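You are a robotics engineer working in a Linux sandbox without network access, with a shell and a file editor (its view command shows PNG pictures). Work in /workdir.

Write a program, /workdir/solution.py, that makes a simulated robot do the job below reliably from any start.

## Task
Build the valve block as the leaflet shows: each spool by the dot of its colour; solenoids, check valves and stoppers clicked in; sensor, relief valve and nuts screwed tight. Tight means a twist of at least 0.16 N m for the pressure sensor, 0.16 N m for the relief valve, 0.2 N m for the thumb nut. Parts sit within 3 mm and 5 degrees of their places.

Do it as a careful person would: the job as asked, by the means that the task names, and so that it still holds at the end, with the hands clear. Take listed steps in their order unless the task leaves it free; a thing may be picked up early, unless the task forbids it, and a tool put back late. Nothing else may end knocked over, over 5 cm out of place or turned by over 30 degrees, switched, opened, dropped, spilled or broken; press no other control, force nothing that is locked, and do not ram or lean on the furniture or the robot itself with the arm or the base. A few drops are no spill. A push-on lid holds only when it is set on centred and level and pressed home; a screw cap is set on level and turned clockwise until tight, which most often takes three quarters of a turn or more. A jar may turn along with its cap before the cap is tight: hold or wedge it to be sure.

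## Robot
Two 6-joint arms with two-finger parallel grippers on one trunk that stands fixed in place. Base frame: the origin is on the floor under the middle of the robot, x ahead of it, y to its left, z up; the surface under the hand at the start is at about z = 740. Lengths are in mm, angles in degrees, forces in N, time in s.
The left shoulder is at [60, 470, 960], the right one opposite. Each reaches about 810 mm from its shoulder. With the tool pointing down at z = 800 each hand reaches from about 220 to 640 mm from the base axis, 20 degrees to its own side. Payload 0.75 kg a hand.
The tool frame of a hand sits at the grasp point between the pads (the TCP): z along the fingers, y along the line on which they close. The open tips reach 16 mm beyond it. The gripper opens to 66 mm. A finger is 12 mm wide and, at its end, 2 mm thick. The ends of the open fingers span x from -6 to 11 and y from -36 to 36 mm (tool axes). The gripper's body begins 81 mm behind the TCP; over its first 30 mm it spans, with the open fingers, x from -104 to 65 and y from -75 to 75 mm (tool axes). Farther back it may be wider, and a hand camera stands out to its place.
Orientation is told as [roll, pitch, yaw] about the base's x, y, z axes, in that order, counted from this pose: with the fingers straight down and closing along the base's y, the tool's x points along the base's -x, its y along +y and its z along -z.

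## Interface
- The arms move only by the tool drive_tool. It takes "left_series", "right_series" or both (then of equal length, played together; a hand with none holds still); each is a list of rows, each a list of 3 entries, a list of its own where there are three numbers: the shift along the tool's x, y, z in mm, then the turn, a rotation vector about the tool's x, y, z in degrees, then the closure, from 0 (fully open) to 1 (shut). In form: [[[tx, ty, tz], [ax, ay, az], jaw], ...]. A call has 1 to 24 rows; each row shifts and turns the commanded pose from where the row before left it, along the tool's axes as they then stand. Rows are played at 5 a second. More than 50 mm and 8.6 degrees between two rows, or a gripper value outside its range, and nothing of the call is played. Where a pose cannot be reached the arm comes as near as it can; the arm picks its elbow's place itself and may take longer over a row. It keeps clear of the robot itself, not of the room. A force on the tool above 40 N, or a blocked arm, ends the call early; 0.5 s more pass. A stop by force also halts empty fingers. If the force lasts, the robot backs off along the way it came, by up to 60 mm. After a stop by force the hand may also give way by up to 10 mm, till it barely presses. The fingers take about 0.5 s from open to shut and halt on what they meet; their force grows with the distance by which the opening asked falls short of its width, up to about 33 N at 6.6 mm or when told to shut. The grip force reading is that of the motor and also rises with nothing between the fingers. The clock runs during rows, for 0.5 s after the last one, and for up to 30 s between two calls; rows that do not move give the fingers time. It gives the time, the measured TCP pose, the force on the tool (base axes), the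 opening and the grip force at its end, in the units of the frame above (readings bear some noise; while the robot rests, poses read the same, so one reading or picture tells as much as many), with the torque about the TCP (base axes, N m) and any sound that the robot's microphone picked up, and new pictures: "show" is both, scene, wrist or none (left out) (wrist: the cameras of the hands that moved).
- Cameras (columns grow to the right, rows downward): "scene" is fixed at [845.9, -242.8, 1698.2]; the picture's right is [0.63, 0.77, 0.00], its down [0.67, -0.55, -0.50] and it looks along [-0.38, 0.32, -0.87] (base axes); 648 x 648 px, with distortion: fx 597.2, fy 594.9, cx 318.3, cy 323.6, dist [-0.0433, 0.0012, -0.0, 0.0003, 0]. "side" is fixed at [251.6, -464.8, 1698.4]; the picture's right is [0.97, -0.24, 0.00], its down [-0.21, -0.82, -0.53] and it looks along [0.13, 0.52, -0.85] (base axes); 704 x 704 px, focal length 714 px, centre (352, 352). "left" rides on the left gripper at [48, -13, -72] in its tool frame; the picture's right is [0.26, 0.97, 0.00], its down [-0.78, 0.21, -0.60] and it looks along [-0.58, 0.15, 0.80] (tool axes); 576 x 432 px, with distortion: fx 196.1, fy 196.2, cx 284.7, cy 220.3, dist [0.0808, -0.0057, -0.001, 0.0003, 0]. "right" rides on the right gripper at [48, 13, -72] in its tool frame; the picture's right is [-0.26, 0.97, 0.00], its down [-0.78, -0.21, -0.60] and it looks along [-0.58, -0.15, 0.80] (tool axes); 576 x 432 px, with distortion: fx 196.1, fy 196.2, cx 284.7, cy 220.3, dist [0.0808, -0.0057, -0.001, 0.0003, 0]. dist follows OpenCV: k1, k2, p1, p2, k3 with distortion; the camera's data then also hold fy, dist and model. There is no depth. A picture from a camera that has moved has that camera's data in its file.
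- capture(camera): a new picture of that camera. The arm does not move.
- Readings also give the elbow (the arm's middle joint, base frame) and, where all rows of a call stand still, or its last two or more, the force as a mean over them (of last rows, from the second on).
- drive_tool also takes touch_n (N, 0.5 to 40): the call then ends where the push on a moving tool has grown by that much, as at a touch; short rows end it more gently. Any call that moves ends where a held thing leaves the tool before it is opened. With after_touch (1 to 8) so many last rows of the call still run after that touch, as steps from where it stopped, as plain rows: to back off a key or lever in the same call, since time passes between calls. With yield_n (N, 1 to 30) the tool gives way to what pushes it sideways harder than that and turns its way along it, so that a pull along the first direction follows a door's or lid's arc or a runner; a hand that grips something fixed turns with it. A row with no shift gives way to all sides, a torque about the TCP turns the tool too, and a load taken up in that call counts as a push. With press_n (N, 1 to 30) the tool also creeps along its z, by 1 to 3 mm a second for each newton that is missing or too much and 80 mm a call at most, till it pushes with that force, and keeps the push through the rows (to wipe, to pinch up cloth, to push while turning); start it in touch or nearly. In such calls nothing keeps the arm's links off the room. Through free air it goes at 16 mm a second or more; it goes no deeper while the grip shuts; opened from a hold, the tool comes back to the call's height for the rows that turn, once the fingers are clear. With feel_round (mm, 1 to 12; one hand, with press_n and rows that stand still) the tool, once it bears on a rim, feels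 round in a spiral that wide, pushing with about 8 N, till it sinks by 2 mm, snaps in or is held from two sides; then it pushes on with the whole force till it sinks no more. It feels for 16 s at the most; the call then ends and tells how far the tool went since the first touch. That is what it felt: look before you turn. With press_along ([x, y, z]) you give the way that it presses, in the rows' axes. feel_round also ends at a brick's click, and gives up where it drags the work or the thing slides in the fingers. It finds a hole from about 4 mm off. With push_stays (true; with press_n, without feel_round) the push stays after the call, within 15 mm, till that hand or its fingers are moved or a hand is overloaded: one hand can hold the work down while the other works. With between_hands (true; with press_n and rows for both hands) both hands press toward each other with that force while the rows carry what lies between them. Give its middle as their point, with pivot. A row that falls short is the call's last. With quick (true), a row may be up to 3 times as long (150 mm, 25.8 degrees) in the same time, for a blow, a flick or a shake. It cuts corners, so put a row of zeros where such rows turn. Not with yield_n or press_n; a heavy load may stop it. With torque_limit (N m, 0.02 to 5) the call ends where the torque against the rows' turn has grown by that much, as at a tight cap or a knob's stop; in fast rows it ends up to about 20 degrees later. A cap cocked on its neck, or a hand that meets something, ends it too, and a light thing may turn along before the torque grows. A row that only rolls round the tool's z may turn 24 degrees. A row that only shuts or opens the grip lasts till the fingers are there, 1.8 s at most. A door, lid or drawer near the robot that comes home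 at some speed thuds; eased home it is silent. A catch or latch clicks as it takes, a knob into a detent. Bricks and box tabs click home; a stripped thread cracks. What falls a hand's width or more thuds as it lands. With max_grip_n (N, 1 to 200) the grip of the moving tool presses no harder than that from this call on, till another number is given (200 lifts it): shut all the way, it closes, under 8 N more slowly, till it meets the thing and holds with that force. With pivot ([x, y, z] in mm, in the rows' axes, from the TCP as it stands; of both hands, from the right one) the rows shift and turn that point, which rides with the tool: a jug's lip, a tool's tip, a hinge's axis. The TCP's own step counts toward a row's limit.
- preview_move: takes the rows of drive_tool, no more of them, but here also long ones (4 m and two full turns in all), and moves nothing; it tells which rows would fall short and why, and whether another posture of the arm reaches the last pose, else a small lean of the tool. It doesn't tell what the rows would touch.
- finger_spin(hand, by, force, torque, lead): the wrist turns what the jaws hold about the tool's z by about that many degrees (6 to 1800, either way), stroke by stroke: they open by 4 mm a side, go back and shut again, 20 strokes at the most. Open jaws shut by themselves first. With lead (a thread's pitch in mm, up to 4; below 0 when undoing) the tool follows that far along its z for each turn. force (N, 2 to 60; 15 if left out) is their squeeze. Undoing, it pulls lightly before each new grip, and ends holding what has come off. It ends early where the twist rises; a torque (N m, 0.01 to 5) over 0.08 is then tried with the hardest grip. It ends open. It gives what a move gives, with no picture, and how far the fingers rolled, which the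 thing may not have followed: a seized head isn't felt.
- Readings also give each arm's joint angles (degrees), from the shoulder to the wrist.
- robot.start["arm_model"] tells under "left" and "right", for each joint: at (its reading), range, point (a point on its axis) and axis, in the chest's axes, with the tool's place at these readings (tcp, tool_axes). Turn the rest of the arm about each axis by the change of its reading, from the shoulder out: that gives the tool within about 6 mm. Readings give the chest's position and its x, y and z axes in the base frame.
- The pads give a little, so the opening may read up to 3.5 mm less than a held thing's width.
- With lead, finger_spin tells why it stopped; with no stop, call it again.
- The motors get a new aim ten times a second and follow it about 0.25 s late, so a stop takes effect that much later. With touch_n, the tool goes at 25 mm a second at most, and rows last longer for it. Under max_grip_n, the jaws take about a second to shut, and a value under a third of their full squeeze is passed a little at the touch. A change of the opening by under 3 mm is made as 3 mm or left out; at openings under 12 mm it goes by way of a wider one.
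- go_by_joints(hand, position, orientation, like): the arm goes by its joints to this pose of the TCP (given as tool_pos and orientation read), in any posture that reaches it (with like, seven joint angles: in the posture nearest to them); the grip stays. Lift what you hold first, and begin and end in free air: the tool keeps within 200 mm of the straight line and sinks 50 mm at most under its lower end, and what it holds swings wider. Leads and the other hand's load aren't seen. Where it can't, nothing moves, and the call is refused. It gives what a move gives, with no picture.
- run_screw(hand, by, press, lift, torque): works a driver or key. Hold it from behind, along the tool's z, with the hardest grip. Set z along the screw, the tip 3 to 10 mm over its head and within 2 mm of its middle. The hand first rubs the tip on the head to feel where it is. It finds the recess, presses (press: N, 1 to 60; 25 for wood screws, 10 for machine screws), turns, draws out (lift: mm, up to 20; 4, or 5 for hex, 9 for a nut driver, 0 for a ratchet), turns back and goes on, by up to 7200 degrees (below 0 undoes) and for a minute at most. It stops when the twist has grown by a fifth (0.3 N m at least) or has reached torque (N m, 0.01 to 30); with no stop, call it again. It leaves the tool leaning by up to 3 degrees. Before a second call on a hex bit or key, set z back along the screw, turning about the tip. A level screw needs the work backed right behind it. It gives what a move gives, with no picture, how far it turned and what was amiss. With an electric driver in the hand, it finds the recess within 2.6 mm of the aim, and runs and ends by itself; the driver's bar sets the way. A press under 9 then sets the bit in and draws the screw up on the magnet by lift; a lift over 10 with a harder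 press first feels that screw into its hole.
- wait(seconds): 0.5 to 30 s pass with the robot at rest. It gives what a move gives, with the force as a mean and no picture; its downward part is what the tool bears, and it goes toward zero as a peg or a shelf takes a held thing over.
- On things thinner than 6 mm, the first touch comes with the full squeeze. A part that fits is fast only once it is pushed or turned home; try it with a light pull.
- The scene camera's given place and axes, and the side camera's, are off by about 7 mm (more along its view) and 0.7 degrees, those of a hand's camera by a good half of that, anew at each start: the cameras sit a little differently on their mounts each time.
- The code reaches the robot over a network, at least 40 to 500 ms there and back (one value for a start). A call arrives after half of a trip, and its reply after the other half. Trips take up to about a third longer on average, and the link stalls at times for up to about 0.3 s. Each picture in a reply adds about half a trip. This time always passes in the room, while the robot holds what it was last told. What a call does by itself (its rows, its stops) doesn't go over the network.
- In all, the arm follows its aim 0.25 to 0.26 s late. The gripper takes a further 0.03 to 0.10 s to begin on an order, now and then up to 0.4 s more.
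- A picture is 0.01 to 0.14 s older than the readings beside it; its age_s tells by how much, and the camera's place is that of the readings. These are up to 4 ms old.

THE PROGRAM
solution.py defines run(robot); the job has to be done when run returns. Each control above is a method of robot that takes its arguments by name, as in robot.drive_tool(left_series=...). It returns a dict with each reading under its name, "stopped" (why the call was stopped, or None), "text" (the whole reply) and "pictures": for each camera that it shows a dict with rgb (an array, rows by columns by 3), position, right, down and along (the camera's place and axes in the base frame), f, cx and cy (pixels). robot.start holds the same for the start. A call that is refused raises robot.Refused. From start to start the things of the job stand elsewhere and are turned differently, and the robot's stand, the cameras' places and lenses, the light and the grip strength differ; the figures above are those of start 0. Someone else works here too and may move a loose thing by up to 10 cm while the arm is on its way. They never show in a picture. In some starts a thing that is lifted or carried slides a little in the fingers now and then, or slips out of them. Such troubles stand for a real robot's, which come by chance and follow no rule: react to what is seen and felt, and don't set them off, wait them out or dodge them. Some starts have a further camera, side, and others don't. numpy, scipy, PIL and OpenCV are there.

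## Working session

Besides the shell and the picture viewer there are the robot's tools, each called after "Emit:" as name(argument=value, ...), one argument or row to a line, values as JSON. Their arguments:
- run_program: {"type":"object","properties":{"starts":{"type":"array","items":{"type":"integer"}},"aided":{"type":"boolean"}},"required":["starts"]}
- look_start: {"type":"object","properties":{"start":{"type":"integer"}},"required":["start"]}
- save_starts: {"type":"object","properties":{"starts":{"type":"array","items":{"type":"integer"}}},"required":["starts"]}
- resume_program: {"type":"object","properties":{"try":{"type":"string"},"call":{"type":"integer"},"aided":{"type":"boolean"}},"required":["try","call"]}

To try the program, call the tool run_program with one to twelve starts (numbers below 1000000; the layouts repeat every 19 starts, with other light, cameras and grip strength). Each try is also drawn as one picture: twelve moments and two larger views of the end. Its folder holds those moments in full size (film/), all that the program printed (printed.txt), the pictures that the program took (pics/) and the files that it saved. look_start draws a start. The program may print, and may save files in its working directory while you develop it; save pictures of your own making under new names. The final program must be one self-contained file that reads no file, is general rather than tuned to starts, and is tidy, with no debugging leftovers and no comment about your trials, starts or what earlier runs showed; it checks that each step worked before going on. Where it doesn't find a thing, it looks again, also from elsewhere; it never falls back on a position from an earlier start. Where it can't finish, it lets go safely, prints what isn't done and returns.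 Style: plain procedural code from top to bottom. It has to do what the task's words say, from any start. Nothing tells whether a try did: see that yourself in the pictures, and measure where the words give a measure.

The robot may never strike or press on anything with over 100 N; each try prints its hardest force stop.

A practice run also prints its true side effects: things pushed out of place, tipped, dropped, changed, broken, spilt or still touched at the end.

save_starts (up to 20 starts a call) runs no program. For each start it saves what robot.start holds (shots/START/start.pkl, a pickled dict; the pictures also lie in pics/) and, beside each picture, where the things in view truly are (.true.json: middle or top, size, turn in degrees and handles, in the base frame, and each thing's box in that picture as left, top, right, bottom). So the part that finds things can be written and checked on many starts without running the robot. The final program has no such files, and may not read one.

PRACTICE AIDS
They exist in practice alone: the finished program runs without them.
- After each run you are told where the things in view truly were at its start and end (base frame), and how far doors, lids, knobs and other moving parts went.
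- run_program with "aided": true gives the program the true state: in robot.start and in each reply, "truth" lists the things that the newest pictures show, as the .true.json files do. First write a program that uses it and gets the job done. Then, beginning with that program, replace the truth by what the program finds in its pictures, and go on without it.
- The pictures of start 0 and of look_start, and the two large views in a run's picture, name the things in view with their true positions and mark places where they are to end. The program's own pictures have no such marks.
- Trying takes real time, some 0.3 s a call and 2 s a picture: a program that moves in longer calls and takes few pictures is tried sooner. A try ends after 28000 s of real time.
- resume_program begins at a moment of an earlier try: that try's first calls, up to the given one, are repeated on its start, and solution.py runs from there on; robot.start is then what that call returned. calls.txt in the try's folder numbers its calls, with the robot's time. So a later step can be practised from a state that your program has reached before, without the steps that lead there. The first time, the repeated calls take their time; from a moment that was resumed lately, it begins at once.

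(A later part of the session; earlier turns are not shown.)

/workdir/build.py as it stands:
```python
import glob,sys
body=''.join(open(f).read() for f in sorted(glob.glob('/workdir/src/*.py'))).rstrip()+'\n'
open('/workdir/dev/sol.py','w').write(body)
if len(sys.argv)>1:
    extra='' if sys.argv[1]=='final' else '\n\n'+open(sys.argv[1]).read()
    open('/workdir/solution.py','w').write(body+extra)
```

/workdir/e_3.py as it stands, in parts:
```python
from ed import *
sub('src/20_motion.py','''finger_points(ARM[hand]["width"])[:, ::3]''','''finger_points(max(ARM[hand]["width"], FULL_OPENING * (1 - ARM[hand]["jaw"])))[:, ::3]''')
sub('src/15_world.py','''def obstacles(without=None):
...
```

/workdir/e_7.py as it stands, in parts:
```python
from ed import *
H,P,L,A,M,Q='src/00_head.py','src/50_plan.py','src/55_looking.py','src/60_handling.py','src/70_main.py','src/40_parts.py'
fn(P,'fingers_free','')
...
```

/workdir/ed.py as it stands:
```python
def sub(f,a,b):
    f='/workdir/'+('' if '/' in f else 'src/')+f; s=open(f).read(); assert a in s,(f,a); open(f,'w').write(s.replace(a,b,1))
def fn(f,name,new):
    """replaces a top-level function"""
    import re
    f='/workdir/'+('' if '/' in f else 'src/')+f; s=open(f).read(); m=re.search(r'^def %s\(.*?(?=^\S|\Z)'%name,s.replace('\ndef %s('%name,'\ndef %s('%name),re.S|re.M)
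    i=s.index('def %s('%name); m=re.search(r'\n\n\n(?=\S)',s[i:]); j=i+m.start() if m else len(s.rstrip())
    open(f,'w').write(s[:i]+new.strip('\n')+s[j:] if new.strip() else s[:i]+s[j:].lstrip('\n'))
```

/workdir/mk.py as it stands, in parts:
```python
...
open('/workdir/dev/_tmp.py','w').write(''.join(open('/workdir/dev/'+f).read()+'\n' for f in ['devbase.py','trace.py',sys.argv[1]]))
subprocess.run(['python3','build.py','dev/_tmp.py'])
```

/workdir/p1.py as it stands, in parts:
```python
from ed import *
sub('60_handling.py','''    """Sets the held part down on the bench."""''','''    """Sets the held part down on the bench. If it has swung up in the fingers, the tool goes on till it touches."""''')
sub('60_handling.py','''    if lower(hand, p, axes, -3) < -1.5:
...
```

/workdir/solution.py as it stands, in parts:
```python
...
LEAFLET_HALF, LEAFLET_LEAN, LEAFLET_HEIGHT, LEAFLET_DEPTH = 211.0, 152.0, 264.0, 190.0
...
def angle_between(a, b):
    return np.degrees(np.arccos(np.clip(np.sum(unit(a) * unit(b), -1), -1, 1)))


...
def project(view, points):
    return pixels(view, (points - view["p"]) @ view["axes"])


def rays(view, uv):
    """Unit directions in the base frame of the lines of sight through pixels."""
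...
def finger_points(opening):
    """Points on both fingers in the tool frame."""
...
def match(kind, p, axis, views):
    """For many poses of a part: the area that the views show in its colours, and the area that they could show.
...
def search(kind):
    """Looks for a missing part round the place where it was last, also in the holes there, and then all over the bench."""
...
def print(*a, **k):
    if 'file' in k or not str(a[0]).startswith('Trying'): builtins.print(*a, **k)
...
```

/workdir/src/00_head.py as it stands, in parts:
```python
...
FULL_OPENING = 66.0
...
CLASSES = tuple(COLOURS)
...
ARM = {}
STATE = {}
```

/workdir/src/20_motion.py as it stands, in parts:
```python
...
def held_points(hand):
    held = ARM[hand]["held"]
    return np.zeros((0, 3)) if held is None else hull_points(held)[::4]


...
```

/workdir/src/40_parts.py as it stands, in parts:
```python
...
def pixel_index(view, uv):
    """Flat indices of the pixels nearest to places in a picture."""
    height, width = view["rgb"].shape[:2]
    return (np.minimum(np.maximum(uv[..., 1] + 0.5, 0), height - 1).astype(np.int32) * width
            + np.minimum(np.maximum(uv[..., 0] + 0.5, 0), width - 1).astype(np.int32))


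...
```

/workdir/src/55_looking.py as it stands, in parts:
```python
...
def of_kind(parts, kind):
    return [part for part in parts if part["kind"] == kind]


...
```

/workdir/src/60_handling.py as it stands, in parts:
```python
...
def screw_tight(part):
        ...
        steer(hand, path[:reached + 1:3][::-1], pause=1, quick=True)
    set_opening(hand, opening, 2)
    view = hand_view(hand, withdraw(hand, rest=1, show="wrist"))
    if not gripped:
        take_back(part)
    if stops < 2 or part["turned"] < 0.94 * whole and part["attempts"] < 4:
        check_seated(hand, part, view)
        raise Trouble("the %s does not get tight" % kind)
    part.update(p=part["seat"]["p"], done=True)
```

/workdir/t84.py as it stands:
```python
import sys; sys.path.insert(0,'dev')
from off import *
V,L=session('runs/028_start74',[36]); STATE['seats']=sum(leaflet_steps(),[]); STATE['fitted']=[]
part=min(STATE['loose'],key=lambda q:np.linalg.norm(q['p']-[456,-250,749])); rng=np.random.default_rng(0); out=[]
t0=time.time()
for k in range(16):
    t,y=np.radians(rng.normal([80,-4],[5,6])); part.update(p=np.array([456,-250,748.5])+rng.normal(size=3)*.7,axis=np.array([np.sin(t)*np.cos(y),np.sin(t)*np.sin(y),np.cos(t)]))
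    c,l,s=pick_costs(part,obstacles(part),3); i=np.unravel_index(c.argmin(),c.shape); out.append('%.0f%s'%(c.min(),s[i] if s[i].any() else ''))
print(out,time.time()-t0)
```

```bash
cd /workdir; cat src/55_looking.py
```

```text
# ---------------------------------------------------------------- looking with the hands

def park_posture(hand):
    return posture(hand, np.array([300.0, SIDE[hand] * 560, 1020]), tool_axes(0))


def park(hand):
    if np.abs(joints_now(hand) - park_posture(hand)).max() > 8:
        travel(hand, park_posture(hand), obstacles())


def take_turn(hand):
    """Gets the other arm out of the way."""
    for other in SIDE:
        if other != hand:
            park(other)


def hand_view(hand, reply):
    return make_view(reply["pictures"][hand], hand)


def view_from(hand, q, maps, opening=FULL_OPENING):
    take_turn(hand)
    ARM[hand]["jaw"] = closure(opening)
    return hand_view(hand, travel(hand, q, maps, 2, "wrist"))


def lofty_maps():
    """Maps for moving about while not all parts are known."""
    return np.maximum(obstacles(), np.float32(TABLE_Z + 105))


def look_postures(hand, target, maps, distances):
    """Postures in free air from which a hand's camera sees a place ahead of the open fingers, and where the camera is then."""
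    yaw, pitch, distance = (a.ravel() for a in np.meshgrid(np.arange(-180, 180, 15.0), np.arange(-50, 51, 10.0), distances))
    axes = np.concatenate([tool_axes(yaw, pitch)] + [tool_axes(yaw, pitch * 0.5) @ about(0, roll) for roll in (-25, 25)])
    eye = target - apply(axes, np.tile(distance, 3)[:, None] * (MOUNT_AXES[hand] @ unit([0, -0.5, 1])))
    q = posture(hand, eye - axes @ MOUNT_PLACE[hand], axes)
    good = np.nonzero((slack(hand, q) > 3) & (q[:, 4] > 20) & (eye[:, 2] - target[2] > 0.5 * np.tile(distance, 3)))[0]
    good = good[in_sight(STATE["heights"], target + UP * 4, eye[good])]
    if len(good):
        good = good[arm_clearance(hand, maps, q[good], finger_points(FULL_OPENING)[:, ::2]) >= MARGINS[-1]]
    return q[good], eye[good]


def find_block():
    """Looks for the block with every camera, before and after the arms make way. Gives the fixed cameras' views."""
    views = [make_view(picture, camera) for camera, picture in STATE["robot"].start["pictures"].items()]
    for hand in SIDE:
        set_order(hand)
        steer(hand, [park_posture(hand)])
    fixed = [make_view(call("capture", camera=camera)["pictures"][camera], camera) for camera in STATE["camera error"]]
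    found = [find_fixture(view, "block") for view in views + fixed]
    for hand, side in SIDE.items():
        if max(score for score, _ in found) < 0.45:
            for y in (280, 60):
                reply = steer(hand, [posture(hand, np.array([340.0, side * y, 1000]), tool_axes(0))], 2, show="wrist")
                found.append(find_fixture(hand_view(hand, reply), "block"))
            steer(hand, [park_posture(hand)])
    STATE["fixture"]["block"] = max(found, key=lambda option: option[0])[1]
    if any([sight(view, "block", 3) for view in fixed]):
        calibrate()
    STATE["heights"] = height_map()
    return fixed


def unlike_postures(hand, target, count):
    """Postures for looking at a place that differ as much as may be, the plainest first."""
    q = look_postures(hand, target, lofty_maps(), (200, 260))[0]
    q = q[(slack(hand, q) > 6) & (np.abs(q[:, 5]) < 130) & (np.abs(q[:, 3]) < 75)]
    chosen = [q[np.abs(q[:, 3:] - [0, 80, 0]).sum(1).argmin()]] if len(q) else []
    for _ in range(count - 1 if len(q) else 0):
        chosen.append(q[np.min([np.linalg.norm((q - other) * [1, 2, 1, 1, 1, 0.5], axis=1) for other in chosen], 0).argmax()])
    return chosen


def sight_fixtures(view, degrees):
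    return any([sight(view, name, degrees) for name, pose in STATE["fixture"].items() if in_picture(view, project(view, pose[:3]), 20)])


def calibrate_arm(hand, tray, views):
    """Learns an arm's errors from pictures of the block and of the tray on its side, which it adds to the views."""
    sightings = 0
    for name, count in (("block", 5), (tray, 2)):
        if name not in STATE["fixture"]:
            likely = on_fixture("block", FIXTURES[name]["likely"])
            STATE["fixture"][name] = max((find_fixture(view, name, likely) for view in views), key=lambda option: option[0])[1]
        options = unlike_postures(hand, STATE["fixture"][name][:3], count + 4)
        planned = options[:1] + sorted(options[1:count], key=lambda q: q[5])
        for k, q in enumerate(planned + options[count:]):
            if k < count or sightings < 4:
                views.append(view_from(hand, q, lofty_maps()))
                if sight_fixtures(views[-1], 10 if sightings < 1 else 5 if sightings < 4 else 3):
                    sightings += 1
                    calibrate()
        if sightings < 3:
            raise Trouble("the block could not be made out")
        ARM[hand]["calibrated"] = True
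        for view in views:
            place_view(view)
    STATE["lens"][hand] = {name: views[-1][name] for name in ("rgb", "f", "centre", "dist", "hidden")}


def bench_spots():
    """Places all over the bench where a part could be."""
    (low, high), block = STATE["bench"], STATE["fixture"]["block"]
    xs, ys = np.arange(STAND_FRONT + 20, block[0] + 290, 40), np.arange(block[1] - 560, block[1] + 561, 40)
    spots = np.stack(np.meshgrid(xs, ys, [0.0]), -1).reshape(-1, 3)
    spots[:, 2] = height_at(STATE["heights"], spots) + 12
    return spots[(spots[:, 2] < block[2] + 14) & (spots[:, :2] > low).all(1) & (spots[:, :2] < high).all(1)]


def shows(hand, p, axes, spots):
    """How well a hand's camera shows some spots from each of many poses, from 0 to 0.6."""
    lens, way = STATE["lens"][hand], (spots - p[:, None]).astype(np.float32)
    uv, distance = pixels(lens, way @ axes.astype(np.float32)), np.linalg.norm(way, axis=2)
    good = in_picture(lens, uv, 15) & ~unseen(lens, uv) & (way[..., 2] < -0.5 * distance)
    for rise in (12, 26, 42):
        passed = spots + way * (rise / np.minimum(way[..., 2:], -1))
        good &= passed[..., 2] > height_at(STATE["heights"], passed)
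    return 0.6 * good * np.clip((480 - distance) / 220, 0, 1)


def sweep(spots, count, least, views=()):
    """Takes up to so many pictures, till each spot is shown from two sides or little more is to be gained."""
    maps, options, chosen, need = lofty_maps(), {}, {hand: [] for hand in SIDE}, np.ones(len(spots))
    for view in views:
        if view["camera"] in SIDE:
            need *= 1 - shows(view["camera"], view["p"][None], view["axes"][None], spots)[0]
    for hand, side in SIDE.items():
        x, y, yaw, pitch = STATE["random"].uniform([220, -150, -180, -30], [680, 720, 180, 25], (1500, 4)).T
        q = posture(hand, np.column_stack([x, y * side, 0 * x + TABLE_Z + 165]), tool_axes(yaw, pitch))
        q = q[(slack(hand, q) > 5) & (np.abs(q[:, 5]) < 110)]
        q = q[arm_clearance(hand, maps, q, finger_points(FULL_OPENING)[:, ::2]) >= MARGINS[-1]]
        options[hand] = q, shows(hand, *camera_pose(hand, q - ARM[hand]["error"][:6], ARM[hand]["error"]), spots)
    for _ in range(count):
        gain, k, hand = max((gains.max(), gains.argmax(), hand) for hand in SIDE for gains in [options[hand][1] @ need ** 2])
        if gain > least:
            chosen[hand].append(options[hand][0][k])
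            need *= 1 - options[hand][1][k]
    fresh = []
    for hand in sorted(SIDE, key=lambda hand: -np.abs(joints_now(hand) - park_posture(hand)).max()):
        for _ in range(len(chosen[hand])):
            nearest = np.argmin([np.abs(q - joints_now(hand)).max() for q in chosen[hand]])
            fresh.append(view_from(hand, chosen[hand].pop(nearest), maps))
    return fresh


def dot_colour(views, y):
    place, redness = on_fixture("block", [DOT_X, y, 0]), 0.0
    for view in best_views(views, place, 5):
        red, _, blue = sample(view["rgb"], project(view, place + ring(6) * 2)).mean(0) * STATE["gain"][view["camera"]]
        redness += (red - blue) / (red + blue + 1)
    return "red" if redness > 0 else "blue"


def survey():
    """Calibrates the arms and finds the fixtures, the dots' colours and the parts."""
    views = find_block()
    for hand, tray in (("left", "short tray"), ("right", "long tray")):
        calibrate_arm(hand, tray, views)
    balance_colours(views)
    find_bench(views)
    fresh = sweep(bench_spots(), 14, 2.0, views)
    for view in fresh + [view for view in views if view["camera"] not in SIDE]:
        sight_fixtures(view, 1 if view["camera"] in SIDE else 3)
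    calibrate()
    views = [view for view in views + fresh if any(seen["camera"] == view["camera"] for seen in STATE["sightings"])]
    for view in views:
        place_view(view)
    balance_colours(views)
    find_bench(views)
    STATE["dots"] = {y: dot_colour(views, y) + " spool" for y in BORE_Y}
    STATE["counts"].update({kind: list(STATE["dots"].values()).count(kind) for kind in ("red spool", "blue spool")})
    add_parts(views, ["strap"])
    for strap in STATE["loose"]:
        if strap["p"][2] > TABLE_Z + 12:
            STATE["rest"] = np.append(strap["p"] - UP * STRAP_THICKNESS / 2, STATE["fixture"]["block"][3])
            STATE["heights"] = height_map()
    for view in views:
        view.pop("evidence", None)
    add_parts(views, COUNTS)


# ---------------------------------------------------------------- keeping track of the parts

def loose_part(kind, p, axis, share=0.6):
    return {"kind": kind, "p": p, "axis": axis, "share": share, "sure": False}


def of_kind(parts, kind):
    return [part for part in parts if part["kind"] == kind]


def but(parts, *left_out):
    return [part for part in parts if not any(part is other for other in left_out)]


def still_to_fit(kind):
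    return STATE["counts"][kind] - len(of_kind(STATE["fitted"], kind))


def seats_of(kind):
    return of_kind(STATE["seats"], kind)


def empty(seats):
    return but(seats, *[part["seat"] for part in STATE["fitted"]])


def lacking(kind):
    return len(of_kind(STATE["loose"], kind)) < still_to_fit(kind)


def is_loose(part):
    return any(other is part for other in STATE["loose"])


def forget(part):
    STATE["loose"] = but(STATE["loose"], part)
    STATE["last seen"][part["kind"]] = part["p"]


def hollowness(part, views):
    """From -1 to 1: how clearly the views show a stopper's upper end dark and hollow and its lower end solid."""
    total, weights, circle = 0.0, 0.3, ring(12)[:, :2] @ np.array(square_to(part["axis"]))
    for view in views:
        facing = unit(view["p"] - part["p"]) @ part["axis"]
        end = part["p"] + part["axis"] * np.sign(facing) * half_length(part["kind"])
        uv = project(view, end + np.array([2.5 * circle, 6.5 * circle]))
        middle, rim = sample(view["rgb"], uv)[..., 0] + 10.0
        weight = np.clip(abs(facing) * 3 - 0.8, 0, 1) * view["free"].take(pixel_index(view, uv[0])).all() * view["f"][0] / np.linalg.norm(view["p"] - end)
        total += weight * np.sign(facing) * np.clip(np.log(np.percentile(rim, 70) / np.median(middle)) * 4 - 1, -1, 1)
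        weights += weight
    return total / weights


def measure(part, views, others):
    """A part fitted anew to some views; a squat one is tried in all the ways in which it can rest."""
    kind, views = part["kind"], [free_pixels(view, others) for view in views]
    axes = [part["axis"]] + ([UP, -UP] + list(ring(6)) if kind in ("nut", "stopper") else [])
    options = [climb(kind, part["p"][None], axis[None], views, (2, 1.5, 1, 0.5)) for axis in axes]
    if kind == "stopper":
        options = [refine(option, views) for option in options]
        options += [rated({**option, "axis": -option["axis"]}, views) for option in options]
        new = max(options, key=lambda option: option["share"] * option["seen"] + 0.1 * hollowness(option, views)
                  + 0.025 * option["axis"] @ (part["axis"] + UP) - 0.5 * oddness(kind, option["p"][None], option["axis"][None])[0])
    else:
        new = refine(max(options, key=lambda option: option["merit"]), views)
    if abs(new["axis"][2]) > 0.985:
        new["axis"] = UP * np.sign(new["axis"][2])
    return {**new, "views": views}


def add_parts(views, kinds, doubtful=(), centre=np.zeros(3), reach=np.inf):
    """Adds to the loose parts what some views show near a place. Of a kind that has too many, the least sure go."""
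    loose, whole = STATE["loose"], np.isinf(reach)
    wanted = {kind: 0 for kind in COUNTS}
    wanted.update({kind: still_to_fit(kind) - sum(whole or part["sure"] for part in of_kind(loose, kind)) for kind in kinds})
    found = find_parts(views, loose + STATE["fitted"], wanted, doubtful, centre, reach)
    for part in found:
        new = measure(part, part["views"], but(loose + STATE["fitted"] + found, part))
        if new["seen"] > 0.25 and new["share"] > (0.2 if lacking(new["kind"]) else 0.55):
            STATE["loose"] = STATE["loose"] + [loose_part(new["kind"], new["p"], new["axis"], new["share"])]
    for kind in kinds:
        ranked = sorted(of_kind(STATE["loose"], kind), key=lambda part: -part["share"] - part["sure"] - (np.linalg.norm(part["p"] - centre) < reach))
        STATE["loose"] = but(STATE["loose"], *ranked[still_to_fit(kind):])


def review(views, target):
    """Brings a loose part and its neighbours up to date from close views. The part is forgotten unless they show it."""
    doubtful, dropped, centre, reach = [], [], target["p"], 75.0
    for part in sorted(STATE["loose"], key=lambda part: np.linalg.norm(part["p"] - centre)):
        near = best_views(views, part["p"], 4)
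        if part is not target and (np.linalg.norm(part["p"][:2] - centre[:2]) > reach or not near):
            continue
        new = measure(part, near, but(STATE["loose"] + STATE["fitted"], part)) if near else {"seen": 0.0}
        if new["seen"] > 0.25 and new["share"] > 0.4:
            if len(near) > 1 or part is target:
                part.update(p=new["p"], axis=new["axis"], share=new["share"], sure=True)
        elif new["seen"] > 0.25 or part is target:
            forget(part)
            dropped.append(part)
            doubtful += [new] * int(new["seen"] > 0.25)
    known = list(STATE["loose"])
    add_parts(views, COUNTS, doubtful, centre, reach + 90 * bool(dropped))
    for new in but(STATE["loose"], *known):
        for old in of_kind(dropped, new["kind"]):
            if np.linalg.norm(old["p"] - new["p"]) < 15 and is_loose(new) and not is_loose(old):
                old.update(new, sure=old is target or len(best_views(views, new["p"], 2)) > 1)
                STATE["loose"] = but(STATE["loose"], new) + [old]


def look_from_aside(hand, part, eyes, next_q):
    """A picture of a part that adds the most to those from some places."""
    q, eye = look_postures(hand, part["p"], obstacles(part), (150, 190, 240))
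    if not len(q):
        return []
    toward = eye - part["p"]
    cost = (sum(np.maximum(50 - angle_between(toward, other - part["p"]), 0) for other in eyes) + np.linalg.norm(toward, axis=1) / 4
            + np.abs(q - next_q).max(1) / 6 + np.abs(np.abs(angle_between(toward, part["axis"]) - 90) - 45 * (part["kind"] == "stopper")) / 3)
    return [view_from(hand, q[cost.argmin()], obstacles())]


def inspect(part):
    """Looks at a part from two sides with the hand that comes closer."""
    views = []
    for hand in sorted(list(SIDE) * 3, key=lambda hand: np.linalg.norm(STATE["shoulder"][hand] - part["p"])):
        if len(best_views(views, part["p"], 2)) < 2:
            views += look_from_aside(hand, part, [view["p"] for view in views], joints_now(hand))
    review(views, part)
    STATE["looks"] = views if is_loose(part) else []


def search(kind):
    """Looks for a missing part round the place where it was last, also in the holes there, and then all over the bench."""
    spots, last = bench_spots(), STATE["last seen"].pop(kind, None)
    STATE["looks"] = []
    if last is not None:
        views = sweep(spots[np.linalg.norm(spots[:, :2] - last[:2], axis=1) < 150], 5, 0.7)
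        for seat in empty(seats_of(kind)) if FITS[kind][1] < -20 else ():
            near = [free_pixels(view, STATE["loose"] + STATE["fitted"]) for view in best_views(views, seat["p"] + UP * 20, 4)]
            if len(near) > 1 and lacking(kind) and min(rated(seat, [view])["share"] for view in near) > 0.3:
                STATE["fitted"].append({**seat, "seat": seat, "done": True})
        add_parts(views, COUNTS, (), last, 220)
    if lacking(kind) and STATE["searches"] < 8:
        STATE["searches"] += 1
        views, unsure = sweep(spots, 20, 1.5), [part for part in STATE["loose"] if not part["sure"] and part["kind"] != "strap"]
        STATE["loose"] = but(STATE["loose"], *unsure)
        add_parts(views, COUNTS)
        for part in unsure:
            if lacking(part["kind"]) and not any(overlap(part, other) for other in STATE["loose"]):
                STATE["loose"] = STATE["loose"] + [part]
```

```bash
cd /workdir; cat src/15_world.py; sed -n '/^def begin/,$p' src/30_fixtures.py; sed -n '1,30p' src/50_plan.py; sed -n '/^def stations/,/^def plan_move/p;/^def best_move/,/^def push_goals/p' src/50_plan.py
```

```text
# ---------------------------------------------------------------- what is in the way

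CELL = 2.0
CORNER = np.array([60.0, -1000.0])
CELLS = (460, 1000)
MARGINS = (0.0, 1.5, 3.0, 5.0, 8.0, 12.0, 18.0)


def on_fixture(name, points):
    """Base-frame places of points given from the middle of a fixture's top face."""
    pose = STATE["fixture"][name]
    return pose[:3] + np.asarray(points, float) @ about(2, pose[3]).T


def ring(count):
    a = np.arange(count) * 2 * np.pi / count
    return np.stack([np.cos(a), np.sin(a), 0 * a], 1)


def fixed_boxes():
    """The fixtures as boxes on the table: pose of the top face's middle, half sizes, colour."""
    block = STATE["fixture"]["block"]
    boxes = [(np.array([block[0], block[1], TABLE_Z + PLATE_TOP, block[3]]), PLATE_HALF, "black")]
    boxes += [(pose, FIXTURES[name]["half"], "steel" if name == "block" else "tray") for name, pose in STATE["fixture"].items()]
    for y in STUD_Y:
        for height, radius in ((STUD_SHOULDER, 6.5), (STUD_HEIGHT, 3.7)):
            boxes.append((np.append(on_fixture("block", [BORE_X, y, height]), block[3]), (radius, radius), "steel"))
    for side in (1, -1):
        for y, height, half, colour in CLAMP:
            boxes.append((np.append(on_fixture("block", [0, side * y, height]), block[3]), half, colour))
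    if "rest" in STATE:
        rest = STATE["rest"]
        boxes.append((rest + [0, 0, -9, 0], (21.0, 66.0), "tray"))
        for y in (43, -43):
            boxes.append((rest + np.append(about(2, rest[3]) @ [0, y, 0], 0), (21.0, 5.0), "tray"))
    return boxes


def within_reach(places):
    return np.min([np.linalg.norm(places[..., :2] - shoulder[:2], axis=-1) for shoulder in STATE["shoulder"].values()], 0) < FARTHEST


def patch(centre, reach):
    """The cells of the height map round a place, as slices, with their middles."""
    low = np.clip(((centre[:2] - reach - CORNER) / CELL).astype(int), 0, CELLS)
    high = np.clip(((centre[:2] + reach - CORNER) / CELL).astype(int) + 2, 0, CELLS)
    cells = np.stack(np.meshgrid(np.arange(low[0], high[0]), np.arange(low[1], high[1]), indexing="ij"), -1)
    return (slice(low[0], high[0]), slice(low[1], high[1])), CORNER + cells * CELL


def height_map():
    heights = np.full(CELLS, TABLE_Z, np.float32)
    for pose, half, _ in fixed_boxes():
        cells, xy = patch(pose, np.hypot(*half))
        inside = (np.abs((xy - pose[:2]) @ about(2, pose[3])[:2, :2]) <= half).all(-1)
        heights[cells] = np.maximum(heights[cells], np.where(inside, pose[2], 0))
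    heights[:, np.abs(CORNER[1] + np.arange(CELLS[1]) * CELL - STATE["fixture"]["block"][1]) > BENCH_HIGH[1] + 30] = TABLE_Z + 200
    heights[:int((STAND_FRONT - CORNER[0]) / CELL)] = STAND_TOP
    for shoulder in STATE["shoulder"].values():
        cells, xy = patch(shoulder, SHOULDER_RADIUS)
        heights[cells] = np.where(np.linalg.norm(xy - shoulder[:2], axis=-1) < SHOULDER_RADIUS, shoulder[2] + 40, heights[cells])
    leaflet = STATE.get("leaflet")
    if leaflet is None:
        behind = CORNER[0] + np.arange(CELLS[0]) * CELL - STATE["fixture"]["block"][0] - 140
        return np.maximum(heights, TABLE_Z + np.clip(behind * LEAFLET_HEIGHT / LEAFLET_LEAN, 0, LEAFLET_HEIGHT)[:, None])
    cells, xy = patch(leaflet, 320)
    local = (xy - leaflet[:2]) @ about(2, leaflet[2])[:2, :2]
    inside = (np.abs(local[..., 1]) < LEAFLET_HALF + 6) & (local[..., 0] < LEAFLET_DEPTH + 6)
    slope = np.clip((local[..., 0] + 6) * LEAFLET_HEIGHT / LEAFLET_LEAN, 0, LEAFLET_HEIGHT)
    heights[cells] = np.maximum(heights[cells], TABLE_Z + slope * inside)
    return heights


def obstacles(*without, further=()):
    """The grown height maps of the fixtures, of all parts but some, and of some further ones."""
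    heights = STATE["heights"].copy()
    for part in but(STATE["loose"] + STATE["fitted"], *without) + list(further):
        cells, xy = patch(part["p"], half_length(part["kind"]) + 12)
        above = np.concatenate([xy, np.full(xy.shape[:2] + (1,), 1000.0)], -1)
        heights[cells] = np.maximum(heights[cells], 1000 - cast(part, above, -UP + 0 * above)[0])
    return grown(heights)


def height_at(heights, points):
    """The values of a map at the cells under some points."""
    row, column = (((points[..., k] - CORNER[k]) / CELL + 0.5).astype(np.int32) for k in (0, 1))
    return heights.reshape((-1,) + heights.shape[2:]).take(row * CELLS[1] + column, 0, mode="clip")


def in_sight(heights, points, eye):
    """Tells for each point whether the line to an eye passes over everything in a height map."""
    way = unit(eye - points)
    line = points[..., None, :] + way[..., None, :] * np.geomspace(8, 400, 24)[:, None]
    return ((line[..., 2] > height_at(heights, line)) | (line[..., 2] > eye[..., 2:])).all(-1)


def grown(heights):
    """The height map grown by each of the margins."""
    maps = []
    for margin in MARGINS:
        cells = int(round(margin / CELL + 0.1))
        disc = cv2.getStructuringElement(cv2.MORPH_ELLIPSE, (2 * cells + 1,) * 2)
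        maps.append(cv2.dilate(heights.astype(np.float32), disc) + np.float32(0.5 * margin))
    return np.stack(maps, -1)


def clearance(maps, points):
    """The margin that each set of points keeps from everything in the maps; negative in a collision."""
    clear = (points[..., 2, None] > height_at(maps, points)).all(-2).sum(-1)
    return np.array((-1.0,) + MARGINS)[clear]


def finger_points(opening):
    """Points on both fingers in the tool frame."""
    points = []
    for z in (16, 12, 8, 4, 0, -6, -12, -18, -25, -33, -42, -52, -63, -75):
        low, high, thick = (np.interp(z, FINGER[:, 0], FINGER[:, k]) for k in (1, 2, 3))
        middle = (low + high) / 2
        outer = [(middle + (x - middle) * 0.8, thick) for x in (low, middle, high)]
        points += [(x, opening / 2 + y, z) for x, y in [(low, 0), (high, 0)] + outer]
    return np.array([np.array(points) * [1, side, 1] for side in (1, -1)])


def body_points(hand):
    if "body" not in ARM[hand]:
        points = []
        for low, high in BODY:
            axes = [np.linspace(a, b, int((b - a) / 19) + 2) for a, b in zip(low, high)]
            grid = np.stack(np.meshgrid(*axes), -1).reshape(-1, 3)
            points.append(grid[((grid == low) | (grid == high)).any(1)])
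        ARM[hand]["body"] = np.concatenate(points) * [1, -SIDE[hand], 1]
    return ARM[hand]["body"]


def arm_clearance(hand, maps, q, extra):
    """Clearance of the gripper's body, the forearm and further points in the tool frame, at many postures."""
    tool, rooms = np.concatenate([body_points(hand), extra.reshape(-1, 3)]).astype(np.float32), []
    for some in np.array_split(q, len(q) // 200 + 1):
        elbow, wrist, p, axes = (a.astype(np.float32) for a in arm_points(hand, some))
        forearm = wrist[:, None] + (elbow - wrist)[:, None] * np.linspace(0, 1, 9, dtype=np.float32)[:, None]
        forearm = (forearm[:, :, None] + (ring(4) * 30 - UP * 35).astype(np.float32)).reshape(len(some), 36, 3)
        rooms.append(clearance(maps, np.concatenate([p[:, None] + tool @ back(axes), forearm], 1)))
    return np.concatenate(rooms)


def begin(robot):
    start = robot.start
    STATE.clear()
    STATE.update({"robot": robot, "fixture": {}, "sightings": [], "gain": {}, "lens": {}, "loose": [], "fitted": [], "click": -1.0,
                  "counts": dict(COUNTS), "last seen": {}, "looks": [], "failed": {}, "searches": 0,
                  "random": np.random.default_rng(0),
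                  "camera error": {camera: np.zeros(6) for camera in start["pictures"] if camera not in SIDE},
                  "shoulder": {hand: np.array([0.0, 0.0, start["chest position"][2]]) + start["arm_model"][hand]["point"][1]
                               for hand in SIDE}})
    for hand in SIDE:
        ARM[hand] = {"error": np.zeros(12), "jaw": 0.0, "held": None, "calibrated": False, "friction": FRICTION.copy(),
                     "trim": np.zeros(6), "barred": []}
    take_readings(start)
    for arm in ARM.values():
        arm.update(order=arm["read"].copy(), aim=arm["read"].copy(), way=np.zeros(6))




# ---------------------------------------------------------------- planning the grasps

CRAMPED = np.array([np.inf, 8.0, 4.5, 2.2, 0.8, 0.0, 0.0, 0.0])
HOVER = 45.0
REGRASP_COST = 9.0


def firm_grip(kind, height, depth, axis):
    """A part's middle in the tool frame and the width at which the fingers meet it, when it is gripped at about some height.

    The grip moves along the part till no finger's edge bears on a step, which would squeeze it out. Gives how far it moved, too.
    """
    p = np.array([3.5, 0, depth]) - (height - half_length(kind)) * axis
    if kind == "strap":
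        return p, 2 * stack(kind)[2][0], 0
    face = np.array([(x, 0, z) for z in np.arange(16, -30, -1.5)
                     for x in np.linspace(*(np.interp(z, FINGER[:, 0], FINGER[:, k]) for k in (1, 2)), 9)]) - p
    low, high, radii, _ = stack(kind)
    along, shifts = (face @ axis)[:, None], np.arange(-9, 9.1, 0.5)[:, None, None]
    room = (radii ** 2 - (face ** 2).sum(1, keepdims=True) + along ** 2) * (along + shifts > low) * (along + shifts < high)
    widths = 2 * np.sqrt(np.maximum(room.max((1, 2)), 0))
    firm = (ndimage.maximum_filter1d(widths, 11) - ndimage.minimum_filter1d(widths, 11) < 2.5) & (ndimage.minimum_filter1d(widths, 19) > 0)
    moved = np.where(firm & (np.abs(shifts.ravel()) < 4.6), np.abs(shifts.ravel() - 0.1), 12 + np.abs(shifts.ravel()))
    k = moved.argmin()
    return p - shifts[k, 0] * axis, widths[k], moved[k]


def grasps(kind):
def stations(kind, maps, near, wanted):
    """Poses in which a part can be put down to be gripped anew, with a first guess at the costs of the grasps there."""
    places, poses, costs = free_places(kind, maps, near), [], [np.zeros((0, 2, len(wanted)))]
    for axis in [UP] * (kind != "check valve") + list(ring(12)) if len(places) else []:
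        middles = places + UP * (half_length(kind) if axis[2] else stack(kind)[2].max())
        poses += [{"kind": kind, "p": p, "axis": axis} for p in middles]
        costs.append(grasp_costs(kind, middles, axis, wanted)[0] + 1.5)
    return poses, np.concatenate(costs)


def plan_move(part, seats, freedom, to_seat=True, holder=None):
def best_move(parts, seats):
    """The best move of any of some parts; more freedom is taken only where the moves without it are awkward."""
    best = {"cost": np.inf}
    for freedom, enough in enumerate((REGRASP_COST + 6, REGRASP_COST + 14, REGRASP_COST + 20, np.inf)):
        best = min([best] + [plan_move(part, seats, freedom) for part in parts], key=lambda move: move["cost"])
        if best["cost"] < enough:
            break
    return best


def push_goals(part):
```

```bash
cd /workdir; grep -l -i "crack" runs/02[5-9]_*/log.txt | head -3; python3 - <<'E'
s=open('build.py').read()
if 're.sub' not in s:
    s=s.replace("import glob,sys","import glob,sys,re").replace("body=''.join(open(f).read() for f in sorted(glob.glob('/workdir/src/*.py'))).rstrip()+'\\n'","body='\\n\\n\\n'.join(open(f).read().strip('\\n') for f in sorted(glob.glob('/workdir/src/*.py')))+'\\n'\nbody=re.sub(r'\\n{4,}','\\n\\n\\n',body)")
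    open('build.py','w').write(s)
E
python3 build.py final; cat > lint.py <<'E'
import ast,re,collections
s=open('solution.py').read(); t=ast.parse(s)
names=collections.Counter(n.id for n in ast.walk(t) if isinstance(n,ast.Name) and isinstance(n.ctx,ast.Load))
top=[n.name for n in t.body if isinstance(n,(ast.FunctionDef,ast.ClassDef))]+[x.id for n in t.body if isinstance(n,ast.Assign) for g in n.targets for x in ast.walk(g) if isinstance(x,ast.Name)]
print('unused',[n for n in top if not names[n]],'twice',[n for n,c in collections.Counter(top).items() if c>1])
for f in t.body:
    if isinstance(f,ast.FunctionDef):
        st={n.id for n in ast.walk(f) if isinstance(n,ast.Name) and isinstance(n.ctx,ast.Store)}|{a.arg for a in f.args.args}; ld={n.id for n in ast.walk(f) if isinstance(n,ast.Name) and isinstance(n.ctx,ast.Load)}
        if st-ld-{'_'}: print(f.name,st-ld-{'_'})
print(len(s.split('\n')),'lines; longest',sorted(len(l) for l in s.split('\n'))[-8:], 'while' in s.replace('while ','WHILE ',0) and [l.strip() for l in s.split('\n') if re.match(r'\s*while ',l)])
print([l.strip() for l in s.split('\n') if re.search(r'truth|open\(|trial|earlier run|start \d|print\(|TODO|debug',l)])
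E
python3 lint.py; sed -n '/^def find_fixture/,/^def /p' src/30_fixtures.py; head -c 700 runs/029_start82/calls.txt; grep -c torque runs/029_start82/calls.txt; grep torque runs/029_start82/calls.txt | tail -3 | cut -c1-300
```

```text
unused ['run'] twice []
2572 lines; longest [141, 142, 142, 144, 146, 148, 149, 154] []
['trial = dict(view)', 'trial["p"], trial["axes"] = start', 'points, found, normal, mark = mark_edges(trial, name, reach)', 'trial["p"], trial["axes"] = start[0] + x[:3], turn(x[3:]) @ start[1]', 'return {"p": trial["p"], "axes": trial["axes"], "information": information, "marks": int((hits >= 13).sum()),', '"""Moves a part onto its edges in the views. The prior gives further misses for trial places and axes."""', 'print("Trying again:", trouble)', 'print("Trying again:", trouble)', 'print("Trying again:", trouble)', 'print("Nothing is fitted:", trouble)', 'print("Not done: " + ", ".join(seat["kind"] for seat in left) if left else "The valve block is built.")']
def find_fixture(view, name, likely=None):
    """Looks over the whole bench for a fixture's pattern of marks, most of all near a likely place. Gives the match and its pose."""
    step, z = 2.0, TABLE_Z + FIXTURES[name]["top"]
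    xs, ys = np.arange(150, 900, step), np.arange(-800, 800, step)
    grid = np.stack(np.meshgrid(xs, ys, [z], indexing="ij"), -1)[:, :, 0]
    uv = project(view, grid)
    flat = sample(log_green(view), uv)
    pale = sample(cv2.GaussianBlur(view["rgb"].min(2), (0, 0), 0.7), uv).astype(np.float32)
    pale = np.clip(pale / np.percentile(np.append(pale[pale > 0], 1), 97), 0, 0.8)
    contrast = {}
    for radius in np.unique(FIXTURES[name]["marks"][:, 2].round()):
        around = np.zeros((21, 21), np.uint8)
        around[tuple((10 + ring(12)[:, :2].T * (radius + 4) / step).round().astype(int))] = 1
        inside = cv2.GaussianBlur(flat, (0, 0), radius / step / 3)
        level = np.clip(cv2.erode(flat, around) - inside, 0, 0.35) * cv2.erode(pale, around) ** 2
        contrast[radius] = cv2.dilate(level, np.ones((3, 3))) / (0.35 * 0.64)
    best = (-1.0, None)
    favour = 1.0 if likely is None else np.where(np.linalg.norm(grid[..., :2] - likely[:2], axis=-1) < 25, 1.0, 0.4)
    corners = np.array([[1, 1], [1, -1], [-1, 1], [-1, -1]]) * (np.array(FIXTURES[name]["half"]) - 6)
    for yaw in np.arange(-30, 31, 2.0):
        total, face = 0, 0
        for mark in FIXTURES[name]["marks"]:
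            shift = np.round(about(2, yaw)[:2, :2] @ mark[:2] / step).astype(int)
            total = total + np.roll(contrast[mark[2].round()], -shift, (0, 1))
        for corner in corners:
            face = face + np.roll(pale, -np.round(about(2, yaw)[:2, :2] @ corner / step).astype(int), (0, 1)) / 3.2
        total = cv2.GaussianBlur(total * face ** 2, (0, 0), 0.8) * favour / len(FIXTURES[name]["marks"])
        at = np.unravel_index(total.argmax(), total.shape)
        if total[at] > best[0]:
            best = (float(total[at]), np.append(grid[at], yaw))
    return best


def catch_fixture(view, name, degrees):
1 1.0 s go_by_joints
2 3.2 s drive_tool
3 4.0 s go_by_joints
4 7.1 s drive_tool
5 7.2 s capture
6 7.4 s capture
7 14.5 s drive_tool
8 18.4 s drive_tool
9 21.3 s drive_tool
10 27.0 s drive_tool
11 28.2 s drive_tool
12 33.1 s drive_tool
13 42.8 s drive_tool
14 48.4 s drive_tool
15 54.5 s drive_tool
16 59.0 s drive_tool
17 64.3 s drive_tool
18 69.5 s drive_tool
19 73.6 s drive_tool
20 80.8 s drive_tool
21 115.8 s drive_tool
22 121.9 s drive_tool
23 129.3 s drive_tool
24 132.4 s drive_tool
25 134.3 s drive_tool
26 138.3 s drive_tool
27 142.3 s drive_tool
28 145.1 s drive_tool
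29 148.8 s drive_tool
30 150.4 s drive_tool
31 155.5 s drive_tool
32 158.3 s drive_tool
33 189.2 s go_by_joints
34 194.2 0
```

```bash
cd /workdir; sed -i 's/\btrial\b/shifted/g' src/30_fixtures.py; python3 - <<'E'
from ed import *
sub('40_parts.py','for trial places and axes','for a set of places and axes')
sub('60_handling.py','''    part.update(p=part["seat"]["p"], done=True)''','''    part.update(p=part["seat"]["p"], done=True)
    print("The %s is tight after %.0f degrees." % (kind, part["turned"]))''')
sub('55_looking.py','''        weight = np.clip(abs(facing) * 3 - 0.8, 0, 1) * view["free"].take(pixel_index(view, uv[0])).all() * view["f"][0] / np.linalg.norm(view["p"] - end)
''','''        free = view["free"].take(pixel_index(view, uv[0])).all()
        weight = np.clip(abs(facing) * 3 - 0.8, 0, 1) * free * view["f"][0] / np.linalg.norm(view["p"] - end)
''')
E
grep -n "shifted" src/30_fixtures.py; python3 build.py final; python3 lint.py | head -2; awk 'length>140' solution.py; tail -5 solution.py; md5sum solution.py
```

```text
160:    shifted = dict(view)
161:    shifted["p"], shifted["axes"] = start
164:        points, found, normal, mark = mark_edges(shifted, name, reach)
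175:        shifted["p"], shifted["axes"] = start[0] + x[:3], turn(x[3:]) @ start[1]
177:    return {"p": shifted["p"], "axes": shifted["axes"], "information": information, "marks": int((hits >= 13).sum()),
unused ['run'] twice []
2574 lines; longest [140, 141, 142, 142, 144, 146, 148, 149] []
GRIPS = {"red spool": (9.5, 41.5, 21, 6), "blue spool": (9.5, 41.5, 21, 6), "solenoid": (5, 38, 20, 58), "strap": (9, 108, 84, 132, 46, 170),
    extra = np.vstack([finger_points(max(ARM[hand]["width"], FULL_OPENING * (1 - ARM[hand]["jaw"])))[:, ::3].reshape(-1, 3), held_points(hand)])
                                for x, z in ((0, 0), (LEAFLET_LEAN / 2, LEAFLET_HEIGHT / 2), (LEAFLET_LEAN, LEAFLET_HEIGHT), (LEAFLET_DEPTH, 0))])
    votes = np.array([sample(mat, project(view, grid)) * (rays(view, project(view, grid))[..., 2] < -0.35) for view, mat in zip(views, mats)])
    flip = np.where((colour[:2] == CLASSES.index("hole")).any(0) & (colour[:2] > 0).all(0), colour[0] == CLASSES.index("hole"), reach[3] < reach[2])
        ranked = sorted(of_kind(STATE["loose"], kind), key=lambda part: -part["share"] - part["sure"] - (np.linalg.norm(part["p"] - centre) < reach))
            + np.abs(q - next_q).max(1) / 6 + np.abs(np.abs(angle_between(toward, part["axis"]) - 90) - 45 * (part["kind"] == "stopper")) / 3)
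        if not do_step(seats):
            break
    finish()
    left = but(STATE["seats"], *[part["seat"] for part in STATE["fitted"] if part["done"]])
    print("Not done: " + ", ".join(seat["kind"] for seat in left) if left else "The valve block is built.")
369005e2601d537f3177396cac588b9f  solution.py
```

```bash
cd /workdir; grep -n -B1 -A1 'LEAFLET_LEAN / 2, LEAFLET_HEIGHT / 2' src/35_bench.py; python3 - <<'E'
from ed import *
sub('00_head.py','''"solenoid": (5, 38, 20, 58), "strap": (9, 108, 84, 132, 46, 170),
         "nut": (7, 20, 15), "strainer": (9, 40, 14), "sensor": (6, 39, 18), "relief valve": (6, 50, 25, 10),
         "check valve"''','''"solenoid": (5, 38, 20, 58),
         "strap": (9, 108, 84, 132, 46, 170), "nut": (7, 20, 15), "strainer": (9, 40, 14), "sensor": (6, 39, 18),
         "relief valve": (6, 50, 25, 10), "check valve"''')
sub('20_motion.py','''    extra = np.vstack([finger_points(max(ARM[hand]["width"], FULL_OPENING * (1 - ARM[hand]["jaw"])))[:, ::3].reshape(-1, 3), held_points(hand)])
''','''    opening = max(ARM[hand]["width"], FULL_OPENING * (1 - ARM[hand]["jaw"]))
    extra = np.vstack([finger_points(opening)[:, ::3].reshape(-1, 3), held_points(hand)])
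''')
sub('35_bench.py','''(rays(view, project(view, grid))[..., 2] < -0.35) for view, mat''','''(rays(view, project(view, grid))[..., 2] < -0.35)
                      for view, mat''')
sub('40_parts.py','''    flip = np.where((colour[:2] == CLASSES.index("hole")).any(0) & (colour[:2] > 0).all(0), colour[0] == CLASSES.index("hole"), reach[3] < reach[2])
''','''    hollow = colour[:2] == CLASSES.index("hole")
    flip = np.where(hollow.any(0) & (colour[:2] > 0).all(0), hollow[0], reach[3] < reach[2])
''')
sub('55_looking.py','''        ranked = sorted(of_kind(STATE["loose"], kind), key=lambda''','''        ranked = sorted(of_kind(STATE["loose"], kind),
                        key=lambda''')
sub('55_looking.py','''    cost = (sum(np.maximum(50 - angle_between(toward, other - part["p"]), 0) for other in eyes) + np.linalg.norm(toward, axis=1) / 4
            + np.abs(q - next_q).max(1) / 6 + np.abs(np.abs(angle_between(toward, part["axis"]) - 90) - 45 * (part["kind"] == "stopper")) / 3)
''','''    alike = sum(np.maximum(50 - angle_between(toward, other - part["p"]), 0) for other in eyes)
    askew = np.abs(np.abs(angle_between(toward, part["axis"]) - 90) - 45 * (part["kind"] == "stopper"))
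    cost = alike + np.linalg.norm(toward, axis=1) / 4 + np.abs(q - next_q).max(1) / 6 + askew / 3
''')
E
python3 build.py final; python3 lint.py | head -2; python3 t84.py; md5sum solution.py
```

```text
75-            corners = np.array([(x, y * LEAFLET_HALF, z) for y in np.linspace(-1, 1, 7)
76:                                for x, z in ((0, 0), (LEAFLET_LEAN / 2, LEAFLET_HEIGHT / 2), (LEAFLET_LEAN, LEAFLET_HEIGHT), (LEAFLET_DEPTH, 0))])
77-            bench[outline(view, leaflet_points(STATE["leaflet"], corners), 4) > 0] = 0
unused ['run'] twice []
2579 lines; longest [137, 137, 139, 139, 139, 140, 140, 146] []
['14[7 0]', '14', '15[7 0]', '17[7 0]', '15[0 7]', '16[7 0]', '19[ 0 -7]', '15[7 0]', '17[ 0 -7]', '13', 'inf', '15', 'inf', '17[ 0 -7]', '12', '23[ 0 -7]'] 11.159919023513794
dadbc0874fa185ed1a1c013a6c0888e6  solution.py
```

```bash
cd /workdir; python3 - <<'E'
from ed import *
sub('35_bench.py','''            corners = np.array([(x, y * LEAFLET_HALF, z) for y in np.linspace(-1, 1, 7)
                                for x, z in ((0, 0), (LEAFLET_LEAN / 2, LEAFLET_HEIGHT / 2), (LEAFLET_LEAN, LEAFLET_HEIGHT), (LEAFLET_DEPTH, 0))])
''','''            profile = ((0, 0), (LEAFLET_LEAN / 2, LEAFLET_HEIGHT / 2), (LEAFLET_LEAN, LEAFLET_HEIGHT), (LEAFLET_DEPTH, 0))
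            corners = np.array([(x, y * LEAFLET_HALF, z) for y in np.linspace(-1, 1, 7) for x, z in profile])
''')
E
python3 build.py final; python3 lint.py | head -2; md5sum solution.py; cp solution.py bak/final_1.py; cp -r src bak/src_f
```

```text
unused ['run'] twice []
2579 lines; longest [137, 137, 137, 139, 139, 139, 140, 140] []
2cb86b259bc3eeba1bfb5431ef911125  solution.py
```

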